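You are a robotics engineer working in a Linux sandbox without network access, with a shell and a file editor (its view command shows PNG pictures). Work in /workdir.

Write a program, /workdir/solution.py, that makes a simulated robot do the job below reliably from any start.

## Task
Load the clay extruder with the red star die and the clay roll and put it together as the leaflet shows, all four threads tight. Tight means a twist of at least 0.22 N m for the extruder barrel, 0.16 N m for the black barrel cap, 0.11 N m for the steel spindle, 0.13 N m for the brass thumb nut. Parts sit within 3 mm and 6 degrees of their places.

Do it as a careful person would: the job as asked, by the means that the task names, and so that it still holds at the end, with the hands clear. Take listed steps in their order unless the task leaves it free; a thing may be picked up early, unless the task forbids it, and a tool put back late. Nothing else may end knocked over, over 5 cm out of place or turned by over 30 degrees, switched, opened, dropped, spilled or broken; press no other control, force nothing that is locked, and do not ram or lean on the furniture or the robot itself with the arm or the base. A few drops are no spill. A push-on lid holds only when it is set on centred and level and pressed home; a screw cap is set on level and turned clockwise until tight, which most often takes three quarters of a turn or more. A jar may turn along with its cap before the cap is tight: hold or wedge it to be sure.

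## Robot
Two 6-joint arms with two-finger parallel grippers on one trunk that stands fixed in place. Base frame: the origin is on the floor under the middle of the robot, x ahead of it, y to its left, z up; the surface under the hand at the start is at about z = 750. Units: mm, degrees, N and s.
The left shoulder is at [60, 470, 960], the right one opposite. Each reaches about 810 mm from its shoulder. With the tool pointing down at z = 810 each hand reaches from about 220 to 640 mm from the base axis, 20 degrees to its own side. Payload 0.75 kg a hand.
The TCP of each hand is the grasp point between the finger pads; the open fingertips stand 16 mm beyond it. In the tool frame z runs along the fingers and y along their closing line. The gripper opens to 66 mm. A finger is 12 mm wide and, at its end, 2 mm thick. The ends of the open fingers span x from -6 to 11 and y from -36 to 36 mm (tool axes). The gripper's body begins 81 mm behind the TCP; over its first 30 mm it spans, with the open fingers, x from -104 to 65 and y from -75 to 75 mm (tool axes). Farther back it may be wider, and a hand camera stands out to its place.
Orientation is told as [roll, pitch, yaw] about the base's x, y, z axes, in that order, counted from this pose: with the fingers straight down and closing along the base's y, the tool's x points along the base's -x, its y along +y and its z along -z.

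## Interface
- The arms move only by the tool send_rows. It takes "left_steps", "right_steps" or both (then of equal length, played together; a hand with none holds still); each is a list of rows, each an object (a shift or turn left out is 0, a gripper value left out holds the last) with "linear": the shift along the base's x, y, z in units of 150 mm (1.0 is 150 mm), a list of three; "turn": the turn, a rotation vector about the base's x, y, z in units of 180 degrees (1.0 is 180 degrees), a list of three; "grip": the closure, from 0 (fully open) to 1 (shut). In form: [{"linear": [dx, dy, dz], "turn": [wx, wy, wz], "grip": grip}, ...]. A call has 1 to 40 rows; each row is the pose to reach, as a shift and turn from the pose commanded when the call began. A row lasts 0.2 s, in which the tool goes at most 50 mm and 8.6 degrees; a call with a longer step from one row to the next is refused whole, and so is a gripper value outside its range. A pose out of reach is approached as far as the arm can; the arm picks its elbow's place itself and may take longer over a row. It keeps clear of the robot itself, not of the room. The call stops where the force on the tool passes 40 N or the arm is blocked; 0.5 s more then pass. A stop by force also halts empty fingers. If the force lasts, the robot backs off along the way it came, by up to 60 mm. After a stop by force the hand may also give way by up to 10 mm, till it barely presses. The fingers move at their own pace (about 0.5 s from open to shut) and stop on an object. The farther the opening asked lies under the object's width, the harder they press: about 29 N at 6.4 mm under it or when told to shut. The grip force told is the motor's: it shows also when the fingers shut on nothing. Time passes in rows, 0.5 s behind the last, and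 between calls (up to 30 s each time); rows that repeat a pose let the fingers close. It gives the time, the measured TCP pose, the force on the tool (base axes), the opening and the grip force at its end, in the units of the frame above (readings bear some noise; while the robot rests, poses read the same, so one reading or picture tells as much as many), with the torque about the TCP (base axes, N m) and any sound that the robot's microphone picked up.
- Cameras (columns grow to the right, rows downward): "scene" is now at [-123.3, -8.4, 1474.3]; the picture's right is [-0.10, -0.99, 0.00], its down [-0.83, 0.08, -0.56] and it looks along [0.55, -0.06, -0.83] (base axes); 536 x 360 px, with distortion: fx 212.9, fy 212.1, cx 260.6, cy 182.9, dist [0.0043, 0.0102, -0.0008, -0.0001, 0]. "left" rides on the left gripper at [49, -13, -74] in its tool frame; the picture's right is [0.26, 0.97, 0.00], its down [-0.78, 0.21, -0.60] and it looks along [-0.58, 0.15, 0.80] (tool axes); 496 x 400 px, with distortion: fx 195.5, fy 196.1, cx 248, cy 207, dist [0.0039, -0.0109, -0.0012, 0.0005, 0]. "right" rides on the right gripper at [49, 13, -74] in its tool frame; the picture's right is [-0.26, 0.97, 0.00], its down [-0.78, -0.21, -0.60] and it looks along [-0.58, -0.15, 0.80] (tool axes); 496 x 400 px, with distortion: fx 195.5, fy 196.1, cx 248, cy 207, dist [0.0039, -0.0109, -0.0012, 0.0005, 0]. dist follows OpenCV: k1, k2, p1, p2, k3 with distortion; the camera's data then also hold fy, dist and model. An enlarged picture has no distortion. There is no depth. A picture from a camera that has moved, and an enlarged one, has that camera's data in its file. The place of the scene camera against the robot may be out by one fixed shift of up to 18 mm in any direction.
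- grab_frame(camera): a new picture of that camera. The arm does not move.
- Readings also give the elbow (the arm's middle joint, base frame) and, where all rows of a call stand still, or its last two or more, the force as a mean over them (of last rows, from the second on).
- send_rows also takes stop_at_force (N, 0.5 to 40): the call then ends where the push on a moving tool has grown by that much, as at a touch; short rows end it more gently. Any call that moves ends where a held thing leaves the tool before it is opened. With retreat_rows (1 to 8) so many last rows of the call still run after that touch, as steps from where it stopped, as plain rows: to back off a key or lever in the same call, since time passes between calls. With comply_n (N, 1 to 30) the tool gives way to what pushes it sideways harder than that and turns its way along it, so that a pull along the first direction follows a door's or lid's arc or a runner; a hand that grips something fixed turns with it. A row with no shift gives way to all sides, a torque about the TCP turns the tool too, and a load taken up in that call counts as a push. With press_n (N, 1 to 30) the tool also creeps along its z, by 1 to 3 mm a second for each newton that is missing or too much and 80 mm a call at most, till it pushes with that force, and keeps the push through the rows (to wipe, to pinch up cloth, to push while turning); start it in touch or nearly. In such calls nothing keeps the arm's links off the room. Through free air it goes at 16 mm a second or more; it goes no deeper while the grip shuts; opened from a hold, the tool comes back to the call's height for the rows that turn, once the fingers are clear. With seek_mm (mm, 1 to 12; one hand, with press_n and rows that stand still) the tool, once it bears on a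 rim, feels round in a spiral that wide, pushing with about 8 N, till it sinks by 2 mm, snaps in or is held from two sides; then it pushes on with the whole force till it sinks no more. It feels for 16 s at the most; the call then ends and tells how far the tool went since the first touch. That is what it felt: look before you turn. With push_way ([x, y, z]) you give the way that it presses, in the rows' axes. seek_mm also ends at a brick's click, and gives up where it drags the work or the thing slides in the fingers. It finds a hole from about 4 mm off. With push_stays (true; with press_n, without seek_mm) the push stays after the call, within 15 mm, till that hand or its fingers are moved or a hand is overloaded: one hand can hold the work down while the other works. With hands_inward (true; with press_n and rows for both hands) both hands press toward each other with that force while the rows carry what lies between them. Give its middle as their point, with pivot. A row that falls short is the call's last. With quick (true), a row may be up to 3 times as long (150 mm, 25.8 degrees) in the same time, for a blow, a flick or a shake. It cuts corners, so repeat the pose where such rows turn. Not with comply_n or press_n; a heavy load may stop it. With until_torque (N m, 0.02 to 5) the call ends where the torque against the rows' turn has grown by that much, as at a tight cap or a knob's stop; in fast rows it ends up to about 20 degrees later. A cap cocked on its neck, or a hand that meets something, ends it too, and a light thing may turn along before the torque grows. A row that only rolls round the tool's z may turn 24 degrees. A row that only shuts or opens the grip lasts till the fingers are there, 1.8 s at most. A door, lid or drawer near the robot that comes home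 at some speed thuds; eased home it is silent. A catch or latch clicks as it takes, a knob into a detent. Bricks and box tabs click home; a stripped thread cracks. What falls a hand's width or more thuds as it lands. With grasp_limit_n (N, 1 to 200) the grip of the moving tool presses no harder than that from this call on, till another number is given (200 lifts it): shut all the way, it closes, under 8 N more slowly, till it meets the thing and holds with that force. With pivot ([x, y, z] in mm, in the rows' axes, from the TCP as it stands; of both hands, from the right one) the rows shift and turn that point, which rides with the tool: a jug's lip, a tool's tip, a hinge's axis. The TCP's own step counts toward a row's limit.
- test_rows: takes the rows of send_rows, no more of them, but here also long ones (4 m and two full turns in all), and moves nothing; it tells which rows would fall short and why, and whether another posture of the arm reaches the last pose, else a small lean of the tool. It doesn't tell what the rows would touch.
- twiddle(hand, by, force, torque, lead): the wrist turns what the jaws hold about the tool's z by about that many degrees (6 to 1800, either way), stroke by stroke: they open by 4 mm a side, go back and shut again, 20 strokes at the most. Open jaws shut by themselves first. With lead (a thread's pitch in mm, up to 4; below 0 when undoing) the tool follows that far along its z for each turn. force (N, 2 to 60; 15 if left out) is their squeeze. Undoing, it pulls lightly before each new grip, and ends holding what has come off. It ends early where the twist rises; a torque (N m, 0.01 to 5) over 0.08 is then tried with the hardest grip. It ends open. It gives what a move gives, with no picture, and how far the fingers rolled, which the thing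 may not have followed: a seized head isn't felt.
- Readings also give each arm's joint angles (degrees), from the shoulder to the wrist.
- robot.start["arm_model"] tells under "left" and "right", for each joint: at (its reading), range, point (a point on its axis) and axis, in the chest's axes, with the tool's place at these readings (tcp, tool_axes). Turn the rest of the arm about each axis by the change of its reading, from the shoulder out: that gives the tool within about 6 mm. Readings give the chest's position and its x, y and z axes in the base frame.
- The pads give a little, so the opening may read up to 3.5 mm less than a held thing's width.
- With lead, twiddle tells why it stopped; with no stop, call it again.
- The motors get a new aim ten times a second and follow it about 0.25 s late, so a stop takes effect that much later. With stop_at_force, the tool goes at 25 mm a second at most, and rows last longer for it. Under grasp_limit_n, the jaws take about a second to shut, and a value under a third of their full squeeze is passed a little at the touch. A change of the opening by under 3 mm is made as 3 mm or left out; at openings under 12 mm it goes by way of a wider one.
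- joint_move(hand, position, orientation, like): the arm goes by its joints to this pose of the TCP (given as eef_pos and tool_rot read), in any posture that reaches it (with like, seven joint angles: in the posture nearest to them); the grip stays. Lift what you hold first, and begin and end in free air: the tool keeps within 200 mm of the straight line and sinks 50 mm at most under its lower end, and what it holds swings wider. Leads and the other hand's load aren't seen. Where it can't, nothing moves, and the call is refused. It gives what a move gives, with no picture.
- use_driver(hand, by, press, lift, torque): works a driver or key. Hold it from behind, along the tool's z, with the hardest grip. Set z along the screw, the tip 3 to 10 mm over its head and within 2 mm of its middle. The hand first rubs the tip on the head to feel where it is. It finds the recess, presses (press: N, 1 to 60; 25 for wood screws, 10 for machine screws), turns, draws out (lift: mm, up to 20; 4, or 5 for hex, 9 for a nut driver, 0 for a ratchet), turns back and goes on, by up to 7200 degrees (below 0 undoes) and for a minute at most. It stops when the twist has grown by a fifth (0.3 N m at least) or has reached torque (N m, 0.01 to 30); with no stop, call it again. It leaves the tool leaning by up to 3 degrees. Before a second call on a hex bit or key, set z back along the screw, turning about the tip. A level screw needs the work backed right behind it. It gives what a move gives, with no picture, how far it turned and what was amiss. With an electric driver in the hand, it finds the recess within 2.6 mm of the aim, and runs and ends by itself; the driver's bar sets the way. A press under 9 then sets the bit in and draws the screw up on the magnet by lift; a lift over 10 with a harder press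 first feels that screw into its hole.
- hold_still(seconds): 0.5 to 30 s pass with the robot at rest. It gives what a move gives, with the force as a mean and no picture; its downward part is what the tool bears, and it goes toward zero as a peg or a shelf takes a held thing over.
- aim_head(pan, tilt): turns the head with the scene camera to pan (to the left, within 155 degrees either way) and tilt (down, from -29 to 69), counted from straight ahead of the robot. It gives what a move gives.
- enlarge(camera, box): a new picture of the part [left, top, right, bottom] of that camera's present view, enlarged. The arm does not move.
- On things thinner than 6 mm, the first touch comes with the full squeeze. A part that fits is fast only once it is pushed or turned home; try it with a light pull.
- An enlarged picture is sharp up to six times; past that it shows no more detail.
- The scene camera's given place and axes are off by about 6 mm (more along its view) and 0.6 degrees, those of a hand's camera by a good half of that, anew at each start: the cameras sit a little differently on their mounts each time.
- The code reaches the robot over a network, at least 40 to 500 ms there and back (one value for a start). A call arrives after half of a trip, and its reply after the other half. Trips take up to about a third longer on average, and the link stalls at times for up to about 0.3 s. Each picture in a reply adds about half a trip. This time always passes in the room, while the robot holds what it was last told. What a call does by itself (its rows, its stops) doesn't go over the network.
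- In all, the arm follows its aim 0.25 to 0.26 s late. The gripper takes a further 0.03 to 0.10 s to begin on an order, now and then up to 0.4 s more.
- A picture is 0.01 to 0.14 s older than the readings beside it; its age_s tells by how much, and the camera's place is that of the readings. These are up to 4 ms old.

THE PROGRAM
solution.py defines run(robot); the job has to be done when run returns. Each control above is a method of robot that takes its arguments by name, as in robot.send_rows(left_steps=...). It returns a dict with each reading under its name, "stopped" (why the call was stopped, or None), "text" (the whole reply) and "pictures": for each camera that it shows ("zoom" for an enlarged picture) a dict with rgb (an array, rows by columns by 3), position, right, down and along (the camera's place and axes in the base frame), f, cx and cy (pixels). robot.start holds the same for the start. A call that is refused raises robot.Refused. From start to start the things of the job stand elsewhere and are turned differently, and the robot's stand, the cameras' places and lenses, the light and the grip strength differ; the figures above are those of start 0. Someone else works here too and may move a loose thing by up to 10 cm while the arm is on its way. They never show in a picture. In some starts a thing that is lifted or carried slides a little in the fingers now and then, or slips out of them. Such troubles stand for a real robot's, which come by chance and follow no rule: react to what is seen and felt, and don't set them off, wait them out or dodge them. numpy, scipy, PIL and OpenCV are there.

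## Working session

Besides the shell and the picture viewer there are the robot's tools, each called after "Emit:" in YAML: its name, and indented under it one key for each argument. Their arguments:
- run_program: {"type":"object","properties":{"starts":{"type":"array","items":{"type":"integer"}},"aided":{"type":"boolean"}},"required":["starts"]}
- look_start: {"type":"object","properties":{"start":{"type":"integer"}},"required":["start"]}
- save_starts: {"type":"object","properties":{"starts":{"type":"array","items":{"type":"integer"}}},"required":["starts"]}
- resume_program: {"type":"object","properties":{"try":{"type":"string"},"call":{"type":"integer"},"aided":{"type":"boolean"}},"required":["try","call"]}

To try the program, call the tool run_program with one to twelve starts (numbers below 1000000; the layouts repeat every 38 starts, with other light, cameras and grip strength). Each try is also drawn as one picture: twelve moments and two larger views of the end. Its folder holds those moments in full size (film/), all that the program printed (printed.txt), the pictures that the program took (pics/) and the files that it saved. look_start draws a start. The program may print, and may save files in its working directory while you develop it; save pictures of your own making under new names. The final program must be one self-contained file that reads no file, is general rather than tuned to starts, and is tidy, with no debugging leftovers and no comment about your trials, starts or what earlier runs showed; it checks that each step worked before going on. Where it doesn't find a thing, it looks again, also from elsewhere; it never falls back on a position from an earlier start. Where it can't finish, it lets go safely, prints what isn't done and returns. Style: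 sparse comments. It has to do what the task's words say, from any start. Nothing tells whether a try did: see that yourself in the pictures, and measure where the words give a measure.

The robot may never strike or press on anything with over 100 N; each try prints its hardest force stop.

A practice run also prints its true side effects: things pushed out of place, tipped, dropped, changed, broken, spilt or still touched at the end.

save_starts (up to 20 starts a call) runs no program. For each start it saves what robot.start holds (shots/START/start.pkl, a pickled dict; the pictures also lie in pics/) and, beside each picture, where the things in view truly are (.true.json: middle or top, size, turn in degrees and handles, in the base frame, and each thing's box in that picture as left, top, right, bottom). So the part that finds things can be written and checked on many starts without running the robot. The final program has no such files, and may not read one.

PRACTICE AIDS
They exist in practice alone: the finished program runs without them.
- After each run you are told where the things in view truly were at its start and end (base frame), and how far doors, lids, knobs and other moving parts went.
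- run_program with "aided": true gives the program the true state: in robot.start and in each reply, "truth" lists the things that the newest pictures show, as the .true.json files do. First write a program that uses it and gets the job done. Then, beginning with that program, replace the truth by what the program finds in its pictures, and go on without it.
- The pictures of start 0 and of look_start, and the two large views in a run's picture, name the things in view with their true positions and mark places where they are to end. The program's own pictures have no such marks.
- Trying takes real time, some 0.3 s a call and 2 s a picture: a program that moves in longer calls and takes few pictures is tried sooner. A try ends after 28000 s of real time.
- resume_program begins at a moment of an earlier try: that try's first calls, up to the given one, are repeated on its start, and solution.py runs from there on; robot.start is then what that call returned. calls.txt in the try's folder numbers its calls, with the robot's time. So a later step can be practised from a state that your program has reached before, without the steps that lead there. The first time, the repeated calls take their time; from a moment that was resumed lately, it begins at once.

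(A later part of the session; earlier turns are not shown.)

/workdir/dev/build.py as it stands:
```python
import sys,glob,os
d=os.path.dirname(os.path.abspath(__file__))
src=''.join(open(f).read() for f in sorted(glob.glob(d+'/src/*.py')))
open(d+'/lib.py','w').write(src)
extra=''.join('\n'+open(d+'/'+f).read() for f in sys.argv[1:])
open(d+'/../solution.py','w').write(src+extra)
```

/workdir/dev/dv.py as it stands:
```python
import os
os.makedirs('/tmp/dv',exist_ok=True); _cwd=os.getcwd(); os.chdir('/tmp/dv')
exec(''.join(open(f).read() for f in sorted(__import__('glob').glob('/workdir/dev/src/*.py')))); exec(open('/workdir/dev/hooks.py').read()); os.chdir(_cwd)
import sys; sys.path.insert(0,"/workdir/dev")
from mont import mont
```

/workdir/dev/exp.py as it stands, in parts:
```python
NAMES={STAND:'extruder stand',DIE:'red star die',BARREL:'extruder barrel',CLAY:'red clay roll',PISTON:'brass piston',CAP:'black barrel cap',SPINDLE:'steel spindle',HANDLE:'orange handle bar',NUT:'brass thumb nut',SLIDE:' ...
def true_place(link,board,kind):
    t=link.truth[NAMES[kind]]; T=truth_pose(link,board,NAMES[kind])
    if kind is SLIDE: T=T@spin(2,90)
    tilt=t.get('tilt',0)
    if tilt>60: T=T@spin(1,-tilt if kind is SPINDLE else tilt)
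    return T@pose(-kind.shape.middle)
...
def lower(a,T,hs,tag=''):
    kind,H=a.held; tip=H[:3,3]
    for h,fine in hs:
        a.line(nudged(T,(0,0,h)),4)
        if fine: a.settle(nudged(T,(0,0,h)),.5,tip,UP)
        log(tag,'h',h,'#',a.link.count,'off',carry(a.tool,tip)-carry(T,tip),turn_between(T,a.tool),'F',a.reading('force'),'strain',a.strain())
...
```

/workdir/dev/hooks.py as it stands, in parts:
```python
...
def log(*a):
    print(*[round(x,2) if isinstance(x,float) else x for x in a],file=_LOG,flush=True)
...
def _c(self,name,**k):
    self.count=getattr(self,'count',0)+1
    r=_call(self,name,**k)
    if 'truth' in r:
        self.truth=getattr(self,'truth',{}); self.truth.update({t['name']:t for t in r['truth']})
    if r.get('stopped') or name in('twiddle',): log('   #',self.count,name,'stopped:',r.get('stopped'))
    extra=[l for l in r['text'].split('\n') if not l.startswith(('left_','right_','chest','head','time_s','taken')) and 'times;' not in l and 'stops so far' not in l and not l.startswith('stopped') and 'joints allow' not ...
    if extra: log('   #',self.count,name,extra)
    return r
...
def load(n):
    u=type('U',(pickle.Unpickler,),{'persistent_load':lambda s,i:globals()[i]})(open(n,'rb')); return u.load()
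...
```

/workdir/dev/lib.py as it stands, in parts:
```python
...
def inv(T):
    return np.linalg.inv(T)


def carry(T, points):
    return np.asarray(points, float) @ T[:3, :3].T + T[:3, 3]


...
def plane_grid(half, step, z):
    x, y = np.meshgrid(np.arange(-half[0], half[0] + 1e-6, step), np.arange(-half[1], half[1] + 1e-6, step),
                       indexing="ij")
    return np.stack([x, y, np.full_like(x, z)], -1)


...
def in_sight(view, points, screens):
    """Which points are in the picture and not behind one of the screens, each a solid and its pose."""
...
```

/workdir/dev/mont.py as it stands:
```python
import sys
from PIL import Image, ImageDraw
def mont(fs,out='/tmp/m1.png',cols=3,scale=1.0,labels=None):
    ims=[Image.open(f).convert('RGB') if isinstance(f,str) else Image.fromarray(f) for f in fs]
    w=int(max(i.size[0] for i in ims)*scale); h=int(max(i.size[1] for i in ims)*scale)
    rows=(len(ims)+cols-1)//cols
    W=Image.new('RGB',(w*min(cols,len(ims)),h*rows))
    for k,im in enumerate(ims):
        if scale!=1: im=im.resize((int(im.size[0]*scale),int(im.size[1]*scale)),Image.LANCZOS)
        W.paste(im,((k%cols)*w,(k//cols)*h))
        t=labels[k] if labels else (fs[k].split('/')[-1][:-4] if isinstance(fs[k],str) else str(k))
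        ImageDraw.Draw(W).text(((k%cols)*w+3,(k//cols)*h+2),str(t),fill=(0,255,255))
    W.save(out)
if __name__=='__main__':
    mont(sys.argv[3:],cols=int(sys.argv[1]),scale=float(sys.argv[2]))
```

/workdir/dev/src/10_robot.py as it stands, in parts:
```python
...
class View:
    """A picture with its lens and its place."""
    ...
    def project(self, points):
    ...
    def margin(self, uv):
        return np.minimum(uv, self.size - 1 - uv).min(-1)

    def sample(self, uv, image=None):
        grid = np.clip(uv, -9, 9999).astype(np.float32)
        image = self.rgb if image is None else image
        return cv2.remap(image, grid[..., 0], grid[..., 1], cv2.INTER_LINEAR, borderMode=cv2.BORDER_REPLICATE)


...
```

Emit:
resume_program:
  try: "008_start6"
  call: 68
  aided: true

```text
start 6: the program crashed; ended at 109 s after 17 calls; force stops 0; side effects: ex star is still touched; picture: runs/015_start6/film.png
truly, at the start (base frame, mm): extruder stand middle [500.0, 30.0, 797.0], turned -90.0 degrees; red star die middle [555.0, 256.0, 769.0], turned 133.0 degrees; red clay roll middle [527.0, 339.0, 788.0], turned 54.0 degrees; brass piston middle [425.0, 150.0, 772.0], turned 0.0 degrees; orange handle bar middle [365.0, -136.0, 766.0], turned 69.0 degrees; white catch slide middle [323.0, 93.0, 768.0], turned 59.0 degrees; extruder barrel middle [506.0, 156.0, 783.0], turned 6.0 degrees; black barrel cap middle [564.0, -93.0, 780.0], turned -175.0 degrees; steel spindle middle [298.0, -268.0, 775.0], turned -19.0 degrees; brass thumb nut middle [598.0, -231.0, 766.0], turned -148.0 degrees; blue round die middle [345.0, 190.0, 769.0], turned -90.0 degrees; extruder ware board middle [440.0, 30.0, 763.0], turned -90.0 degrees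; yellow square die middle [345.0, 340.0, 769.0], turned -90.0 degrees; extruder leaflet middle [711.0, 33.0, 883.0], turned -91.0 degrees
truly, at the end (base frame, mm): extruder stand middle [500.0, 30.0, 797.0], turned -90.0 degrees; red star die middle [496.0, 27.0, 887.0], turned 107.0 degrees; red clay roll middle [527.0, 339.0, 788.0], turned 54.0 degrees; brass piston middle [425.0, 150.0, 772.0], turned 1.0 degrees; orange handle bar middle [365.0, -136.0, 766.0], turned 69.0 degrees; white catch slide middle [323.0, 93.0, 768.0], turned 59.0 degrees; extruder barrel middle [506.0, 156.0, 783.0], turned 6.0 degrees; black barrel cap middle [564.0, -93.0, 780.0], turned -175.0 degrees; steel spindle middle [298.0, -268.0, 775.0], turned -19.0 degrees; brass thumb nut middle [598.0, -231.0, 766.0], turned -148.0 degrees; extruder ware board middle [440.0, 30.0, 763.0], turned -90.0 degrees; extruder leaflet middle [711.0, 33.0, 883.0], turned -91.0 degrees; blue round die middle [345.0, 190.0, 769.0], turned -90.0 degrees; yellow square die middle [345.0, 340.0, 769.0], turned -90.0 degrees
Traceback (most recent call last):
  File "solution.py", line 1062, in run
    S=room.places[STAND]; S2=see(a,STAND.shape,S,(.2,.2,2,3,3,.5),'stand',more=[(DIE.shape,a.tool@a.held[1])],focus=carry(S,block_corners(-50,50,-40,40,50,80))); room.places[STAND]=S2
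                             ~~~^^^^^^^^^^^^^^^^^^^^^^^^^^^^^^^^^^^^^^^^^^^^^^^^^^^^^^^^^^^^^^^^^^^^^^^^^^^^^^^^^^^^^^^^^^^^^^^^^^^^^^^^^^^^^^^^^^^^^^^^^^^^^^^^
  File "solution.py", line 1018, in see
    F,s=fit_shape(shape,T,[(v,sc)],spread,reaches); log('see',tag,turn_between(T,F),carry(F,shape.middle)-carry(T,shape.middle),round(s,2)); snap(v,[(shape,F)],tag,sc); return F
        ~~~~~~~~~^^^^^^^^^^^^^^^^^^^^^^^^^^^^^^^^^
  File "solution.py", line 745, in fit_shape
    points, uv, normals = drawn(shape, T, view, screens)
                          ~~~~~^^^^^^^^^^^^^^^^^^^^^^^^^
  File "solution.py", line 702, in drawn
    edges = shape.outline(carry(inv(T), view.eye))
                                        ^^^^^^^^
AttributeError: 'NoneType' object has no attribute 'eye'
```

```bash
cd /workdir/runs; d=$(ls -d 0* | tail -1); echo $d; cut -c1-220 $d/log.txt; python3 ../dev/mont.py 4 0.9 $d/v*.png
```

```text
015_start6
best [ 25.82  35.24  98.83 -11.81  18.53  18.26] gap 6.07
see pick [ 0.01 -0.08  0.  ] [0.22 0.58 0.53] 1.0
shut # 79 F [-2.8 -0.7  2.4] M [0.02 0.07 0.07] w 35.3 31.9 at [564.91 268.97 786.22]
lifted # 81 F [-0.9  1.6 -7.4] M [-0.05 -0.12 -0.04] w 35.3 32.1 at [562.83 270.47 845.45]
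see held [-0.17 -0.31 -0.  ] [ 1.71 -0.52  1.52] 1.0
H [ 0.3   1.2  10.23] [ 0.06 -0.35 -0.03]
q [46.63 38.04 67.24 -1.63 47.11  4.21]
```

View /tmp/m1.png

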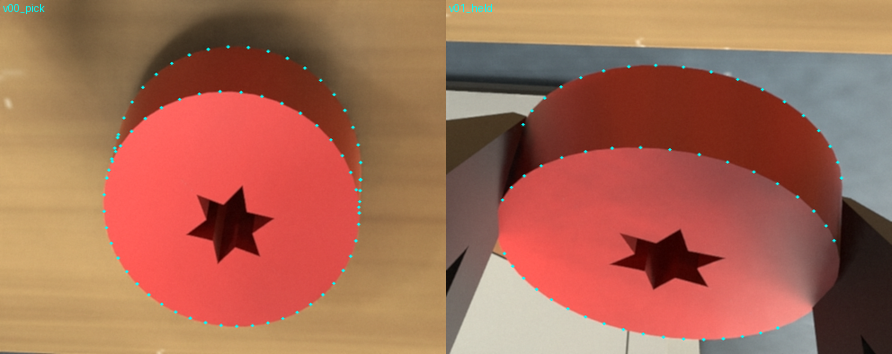

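```bash
cd /workdir/dev; sed -i 's/focus=carry(S,block_corners(-50,50,-40,40,50,80))/focus=block_corners(-40,40,-35,35,55,80)/' t9.py; python3 build.py hooks.py exp.py t9.py; cat > /workdir/dev/last.sh <<'E'
#!/bin/bash
cd /workdir/runs; d=$(ls -d 0* | tail -1); echo $d; cut -c1-${W:-220} $d/log.txt | tail -${N:-100}; ls $d/v*.png >/dev/null 2>&1 && python3 ../dev/mont.py ${1:-4} ${2:-0.8} $d/v*.png
E
chmod +x last.sh
```

```text
(no output)
```

Emit:
resume_program:
  try: "008_start6"
  call: 68
  aided: true

```text
start 6: the program crashed; ended at 153 s after 55 calls; force stops 0; side effects: ex barrel is still touched; ex barrel does not stay where it was left; picture: runs/016_start6/film.png
truly, at the start (base frame, mm): extruder stand middle [500.0, 30.0, 797.0], turned -90.0 degrees; red star die middle [555.0, 256.0, 769.0], turned 133.0 degrees; red clay roll middle [527.0, 339.0, 788.0], turned 54.0 degrees; brass piston middle [425.0, 150.0, 772.0], turned 0.0 degrees; orange handle bar middle [365.0, -136.0, 766.0], turned 69.0 degrees; white catch slide middle [323.0, 93.0, 768.0], turned 59.0 degrees; extruder barrel middle [506.0, 156.0, 783.0], turned 6.0 degrees; black barrel cap middle [564.0, -93.0, 780.0], turned -175.0 degrees; steel spindle middle [298.0, -268.0, 775.0], turned -19.0 degrees; brass thumb nut middle [598.0, -231.0, 766.0], turned -148.0 degrees; blue round die middle [345.0, 190.0, 769.0], turned -90.0 degrees; extruder ware board middle [440.0, 30.0, 763.0], turned -90.0 degrees; yellow square die middle [345.0, 340.0, 769.0], turned -90.0 degrees; extruder leaflet middle [711.0, 33.0, 883.0], turned -91.0 degrees
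truly, at the end (base frame, mm): extruder stand middle [500.0, 30.0, 797.0], turned -90.0 degrees; red star die middle [500.0, 29.0, 835.0], turned 107.0 degrees; red clay roll middle [527.0, 339.0, 788.0], turned 54.0 degrees; brass piston middle [425.0, 150.0, 772.0], turned 0.0 degrees; orange handle bar middle [365.0, -136.0, 766.0], turned 69.0 degrees; white catch slide middle [323.0, 93.0, 768.0], turned 59.0 degrees; extruder barrel middle [500.0, 34.0, 947.0], turned 127.0 degrees; black barrel cap middle [564.0, -93.0, 780.0], turned -175.0 degrees; steel spindle middle [299.0, -266.0, 775.0], turned 68.0 degrees; brass thumb nut middle [598.0, -231.0, 766.0], turned -148.0 degrees; extruder ware board middle [440.0, 30.0, 763.0], turned -90.0 degrees; extruder leaflet middle [711.0, 33.0, 883.0], turned -91.0 degrees; blue round die middle [345.0, 190.0, 769.0], turned -90.0 degrees; yellow square die middle [345.0, 340.0, 769.0], turned -90.0 degrees
Traceback (most recent call last):
  File "solution.py", line 1067, in run
    S=room.places[STAND]; S2=see(a,STAND.shape,S,(.2,.2,2,3,3,.5),'stand',more=[(BARREL.shape,a.tool@a.held[1]),(DIE.shape,S@shift(z=66))],focus=block_corners(-40,40,-35,35,55,80)); room.places[STAND]=S2
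                             ~~~^^^^^^^^^^^^^^^^^^^^^^^^^^^^^^^^^^^^^^^^^^^^^^^^^^^^^^^^^^^^^^^^^^^^^^^^^^^^^^^^^^^^^^^^^^^^^^^^^^^^^^^^^^^^^^^^^^^^^^^^^^^^^^^^^^^^^^^^^^^^^^^^^^^^
  File "solution.py", line 1018, in see
    F,s=fit_shape(shape,T,[(v,sc)],spread,reaches); log('see',tag,turn_between(T,F),carry(F,shape.middle)-carry(T,shape.middle),round(s,2)); snap(v,[(shape,F)],tag,sc); return F
        ~~~~~~~~~^^^^^^^^^^^^^^^^^^^^^^^^^^^^^^^^^
  File "solution.py", line 745, in fit_shape
    points, uv, normals = drawn(shape, T, view, screens)
                          ~~~~~^^^^^^^^^^^^^^^^^^^^^^^^^
  File "solution.py", line 702, in drawn
    edges = shape.outline(carry(inv(T), view.eye))
                                        ^^^^^^^^
AttributeError: 'NoneType' object has no attribute 'eye'
```

```bash
/workdir/dev/last.sh
```

```text
016_start6
best [ 25.82  35.24  98.83 -11.81  18.53  18.26] gap 6.07
see pick [ 0.01 -0.08  0.  ] [0.22 0.58 0.53] 1.0
shut # 82 F [1.  0.2 2.4] M [ 0.05 -0.02  0.08] w 35.3 31.5 at [563.63 269.93 784.75]
lifted # 84 F [ 0.3  0.1 -6.5] M [-0.05 -0.14  0.06] w 35.3 31.5 at [563.85 270.66 847.44]
see held [-0.13 -0.11  0.  ] [0.76 0.63 0.55] 1.0
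H [-0.27  1.41  9.95] [ 0.08 -0.14 -0.04]
q [46.79 38.18 67.   -2.15 47.53  4.69]
see stand [ 0.07 -0.03  0.4 ] [ 0.53  0.37 -0.43] 0.65
 h 25 # 90 off [ 3.55  3.93 25.44] [0.19 0.08 0.23] F [ 1.6 -2.4  3.3] strain [-0.23  0.83  0.83 -0.25 -0.75  0.15]
 h 12 # 92 off [-0.02 -0.1  10.16] [-0.02 -0.13 -0.17] F [0.6 0.7 2.6] strain [ 0.32  0.75  0.56 -0.05 -0.51 -0.14]
 h 6 # 93 off [ 0.17 -1.01  7.27] [-0.29 -0.15 -0.06] F [ 2.9 -1.6  4.5] strain [ 0.31  0.86  0.51 -0.17 -0.25  0.36]
 h 2 # 94 off [ 0.8  -1.02  6.78] [-0.3  -0.42 -0.06] F [ 2.6 -1.6  9.2] strain [ 0.29  1.28  0.52 -0.21 -0.18  0.33]
 h -1 # 95 off [ 0.94 -0.94  6.58] [-0.37 -0.49  0.04] F [-6.   8.  13.2] strain [ 0.29  2.    0.53  0.16 -0.3   0.16]
([500.0, 29.0, 835.0], 107.0, 0, [826.0, 844.0])
see die placed [-0.25 -0.16  0.  ] [-0.49 -0.48  1.23] 1.0
best [26.64 58.45 51.02 24.49 82.41 25.87] gap -3.99
see pick [ 0.17 -0.64  0.89] [2.5  3.44 0.26] 0.41
shut # 116 F [-2.7  0.3  1.9] M [ 0.   -0.19  0.04] w 34.6 32.4 at [522.65 181.83 782.53]
lifted # 118 F [ 1.2 -0.5 -6.8] M [-0.14 -0.12 -0.03] w 34.6 31.4 at [524.72 179.45 847.93]
see held [-0.29  0.16 -2.32] [ 0.27  0.05 -0.35] 0.58
H [ 2.64 -3.5   2.03] [-0.56  0.77  2.14]
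q [  46.58   29.74  102.33 -174.47   28.11  178.15]
```

View /tmp/m1.png

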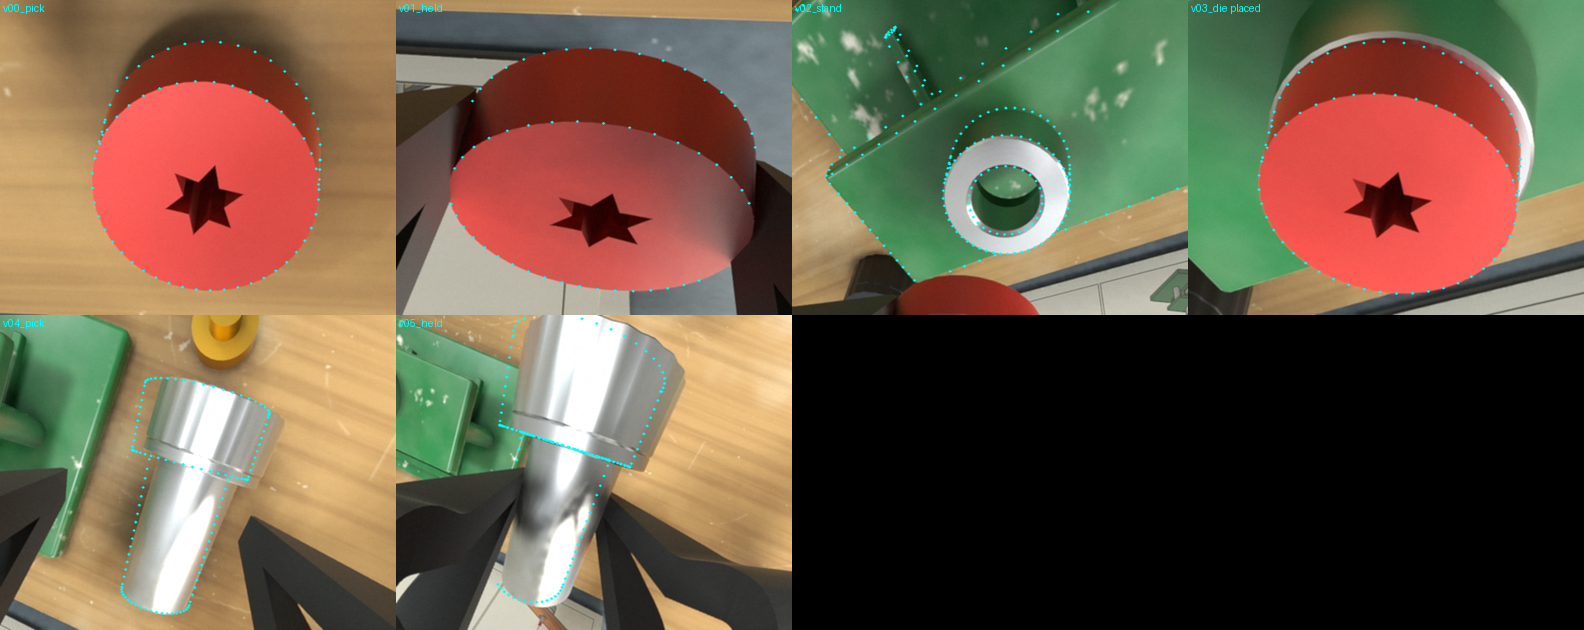

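```bash
cd /workdir/dev
cat > ds.py <<'E'
exec(open('/workdir/dev/dv.py').read())
exec(open('/workdir/dev/exp.py').read())
import glob
def datasets():
    for f in sorted(glob.glob('/workdir/runs/012_start*/tiles.pkl'),key=lambda f:int(f.split('start')[1].split('/')[0])):
        yield (int(f.split('start')[1].split('/')[0]),)+load(f)
def stitched(tiles,frame,low=(-260,-520),high=(330,520)):
    eye=carry(inv(frame),tiles[0].eye); R=frame[:3,:3]
    v=View({'rgb':np.zeros((high[0]-low[0],high[1]-low[1],3),np.uint8),'f':eye[2],'cx':high[1]-eye[1],'cy':high[0]-eye[0],'position':tiles[0].eye,'right':-R[:,1],'down':-R[:,0],'along':-R[:,2]})
    y,x=np.meshgrid(high[1]-np.arange(v.size[0]),high[0]-np.arange(v.size[1])); g=carry(frame,np.stack([x,y,0*x],-1)); best=np.zeros(x.shape)
    for t in tiles:
        uv=t.project(g); b=t.margin(uv)>best; v.rgb[b]=t.sample(uv)[b]; best[b]=t.margin(uv)[b]
    return v
E
cat > /tmp/a.py <<'E'
exec(open('ds.py').read())
ims=[]; C={}
for s,link,head,L,R,board in datasets():
    v=stitched(board.tiles,board.frame); P={k:true_place(link,board,k) for k in NAMES if NAMES[k] in link.truth}
    if s in(0,7,16,18): ims.append(v.rgb)
    w=np.log(board.colour+8.)
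    for k,T in P.items():
        p=carry(T,k.shape.skin); p=p[in_sight(v,p,[(j.shape,U) for j,U in P.items() if j is not k])]
        l=np.log(v.sample(v.project(p)[None])[0]+8.)-w
        C.setdefault(k.name,[]).append(np.c_[l[:,1],l[:,0]-l[:,1],l[:,1]-l[:,2]])
    for n,p in(('wood',plane_grid((150,390),10,0)),('table',plane_grid((10,390),10,-10)-[185,0,0])):
        l=np.log(v.sample(v.project(carry(board.frame,p.reshape(-1,3)))[None])[0]+8.)-w; C.setdefault(n,[]).append(np.c_[l[:,1],l[:,0]-l[:,1],l[:,1]-l[:,2]])
    print(s,board.colour,end=' ')
print()
for k,c in C.items(): print(k.ljust(13),*np.percentile(np.concatenate(c),[5,25,50,75,95],axis=0).T)
mont(ims,cols=2,scale=.9)
E
python3 /tmp/a.py
```

```text
0 [211. 165. 111.] 1 [203. 160. 106.] 2 [204. 161. 105.] 3 [183. 148. 100.] 4 [233. 177. 114.] 7 [199. 156. 106.] 8 [239. 196. 132.] 9 [203. 163. 118.] Traceback (most recent call last):
  File "/tmp/a.py", line 4, in <module>
    v=stitched(board.tiles,board.frame); P={k:true_place(link,board,k) for k in NAMES if NAMES[k] in link.truth}
                                              ~~~~~~~~~~^^^^^^^^^^^^^^
  File "<string>", line 3, in true_place
  File "<string>", line 35, in truth_pose
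KeyError: 'extruder ware board'
```

View /tmp/m1.png

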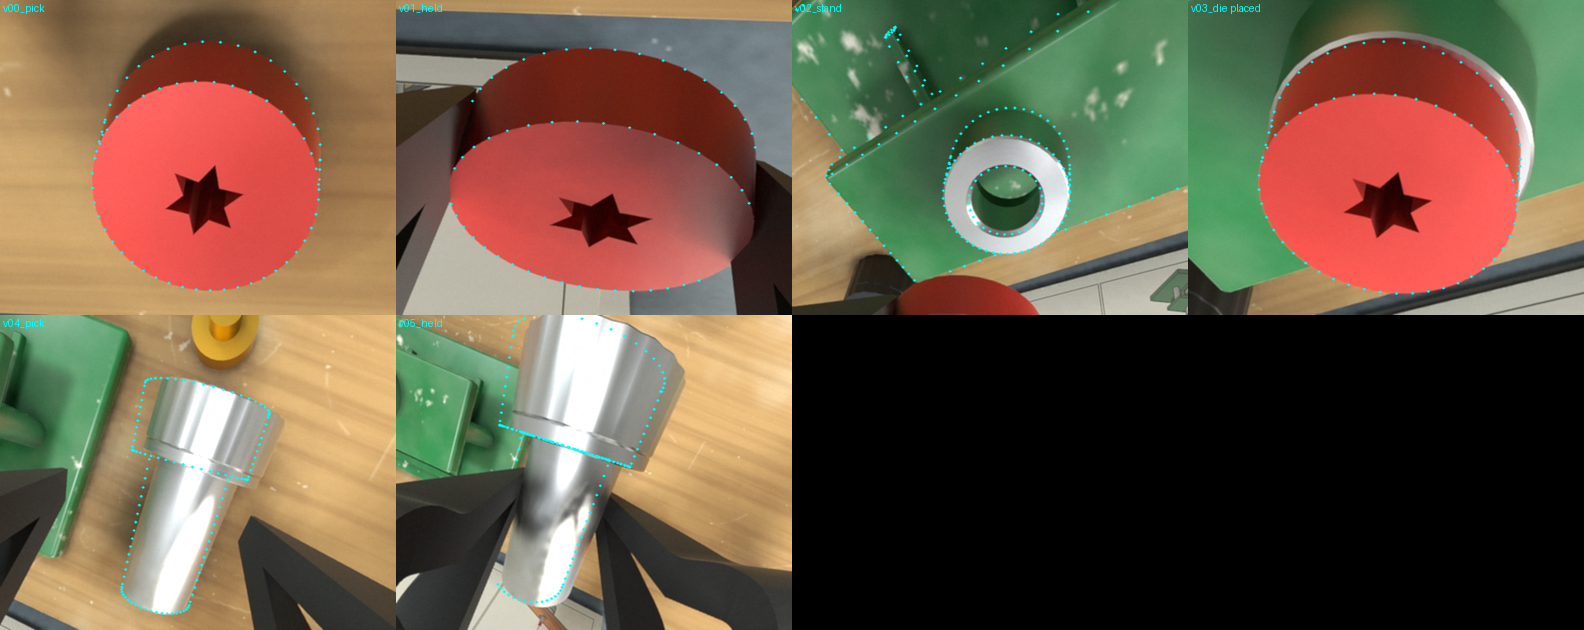

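```bash
cd /workdir/dev; python3 - <<'E'
s=open('ds.py').read()
s=s.replace("""        yield (int(f.split('start')[1].split('/')[0]),)+load(f)""","""        s=int(f.split('start')[1].split('/')[0]); st=load(f); import json
        for g in glob.glob(f'/workdir/shots/{s}/pics/*.true.json'):
            T=json.load(open(g))
            for t in (T if isinstance(T,list) else T['things']): st[0].truth.setdefault(t['name'],t)
        yield (s,)+st""")
open('ds.py','w').write(s)
s=open('hooks.py').read()
s=s.replace("""    if 'truth' in r:
        self.truth=getattr(self,'truth',{});""","""    if 'truth' in r:
        self.truth=getattr(self,'truth',{t['name']:t for t in self.robot.start.get('truth',[])});""")
open('hooks.py','w').write(s)
E
python3 /tmp/a.py
```

```text
0 [211. 165. 111.] 1 [203. 160. 106.] 2 [204. 161. 105.] 3 [183. 148. 100.] 4 [233. 177. 114.] 7 [199. 156. 106.] 8 [239. 196. 132.] 9 [203. 163. 118.] 11 [209. 157.  99.] 13 [209. 166. 112.] 16 [184. 139.  91.] 18 [212. 164. 108.] 
stand         [-0.99 -0.55 -0.16 -0.01  0.24] [-0.84 -0.7  -0.61 -0.5  -0.21] [-0.29 -0.09 -0.02  0.04  0.14]
red star die  [-1.47 -0.49 -0.38 -0.23  0.01] [0.15 0.31 0.58 0.64 0.91] [-0.36 -0.34 -0.32 -0.31  0.01]
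barrel        [-0.97 -0.38 -0.17  0.25  0.44] [-0.25 -0.21 -0.19 -0.08  0.03] [-0.39 -0.36 -0.32 -0.17  0.05]
clay roll     [-1.32 -1.07 -0.83 -0.4  -0.03] [0.15 0.29 0.37 0.41 0.46] [-0.16 -0.09 -0.04  0.02  0.1 ]
piston        [-1.04 -0.71 -0.35  0.19  0.42] [-0.22 -0.08  0.06  0.23  0.3 ] [-0.03  0.36  0.63  1.05  1.74]
barrel cap    [-1.9  -1.5  -0.9  -0.63 -0.05] [-0.23 -0.2  -0.1  -0.    0.11] [-0.39 -0.37 -0.22 -0.04  0.62]
spindle       [-0.97 -0.66 -0.4  -0.09  0.25] [-0.25 -0.2  -0.15 -0.01  0.05] [-0.39 -0.34 -0.27 -0.05  0.06]
handle bar    [-1.19 -0.43 -0.14 -0.08 -0.02] [0.16 0.23 0.34 0.42 0.59] [0.04 0.14 0.21 0.32 0.64]
thumb nut     [-1.02 -0.59 -0.13  0.08  0.31] [-0.19  0.01  0.03  0.09  0.31] [0.26 0.5  0.64 0.69 1.39]
catch slide   [-0.29  0.25  0.41  0.44  0.51] [-0.26 -0.23 -0.21 -0.19 -0.09] [-0.4  -0.37 -0.35 -0.31 -0.19]
blue die      [-1.3  -0.1  -0.04 -0.01  0.13] [-0.58 -0.53 -0.49 -0.45 -0.34] [-0.93 -0.79 -0.76 -0.72 -0.65]
yellow die    [-0.67  0.25  0.38  0.41  0.42] [-0.26 -0.21 -0.17 -0.1   0.1 ] [-0.1   0.15  0.34  0.45  1.01]
wood          [-0.73 -0.08 -0.01  0.05  0.16] [-0.61 -0.03 -0.    0.01  0.03] [-0.31 -0.04 -0.    0.01  0.06]
table         [-1.39 -0.87 -0.27 -0.19 -0.13] [-0.33 -0.31 -0.29 -0.28 -0.26] [-0.43 -0.42 -0.41 -0.39 -0.36]
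```

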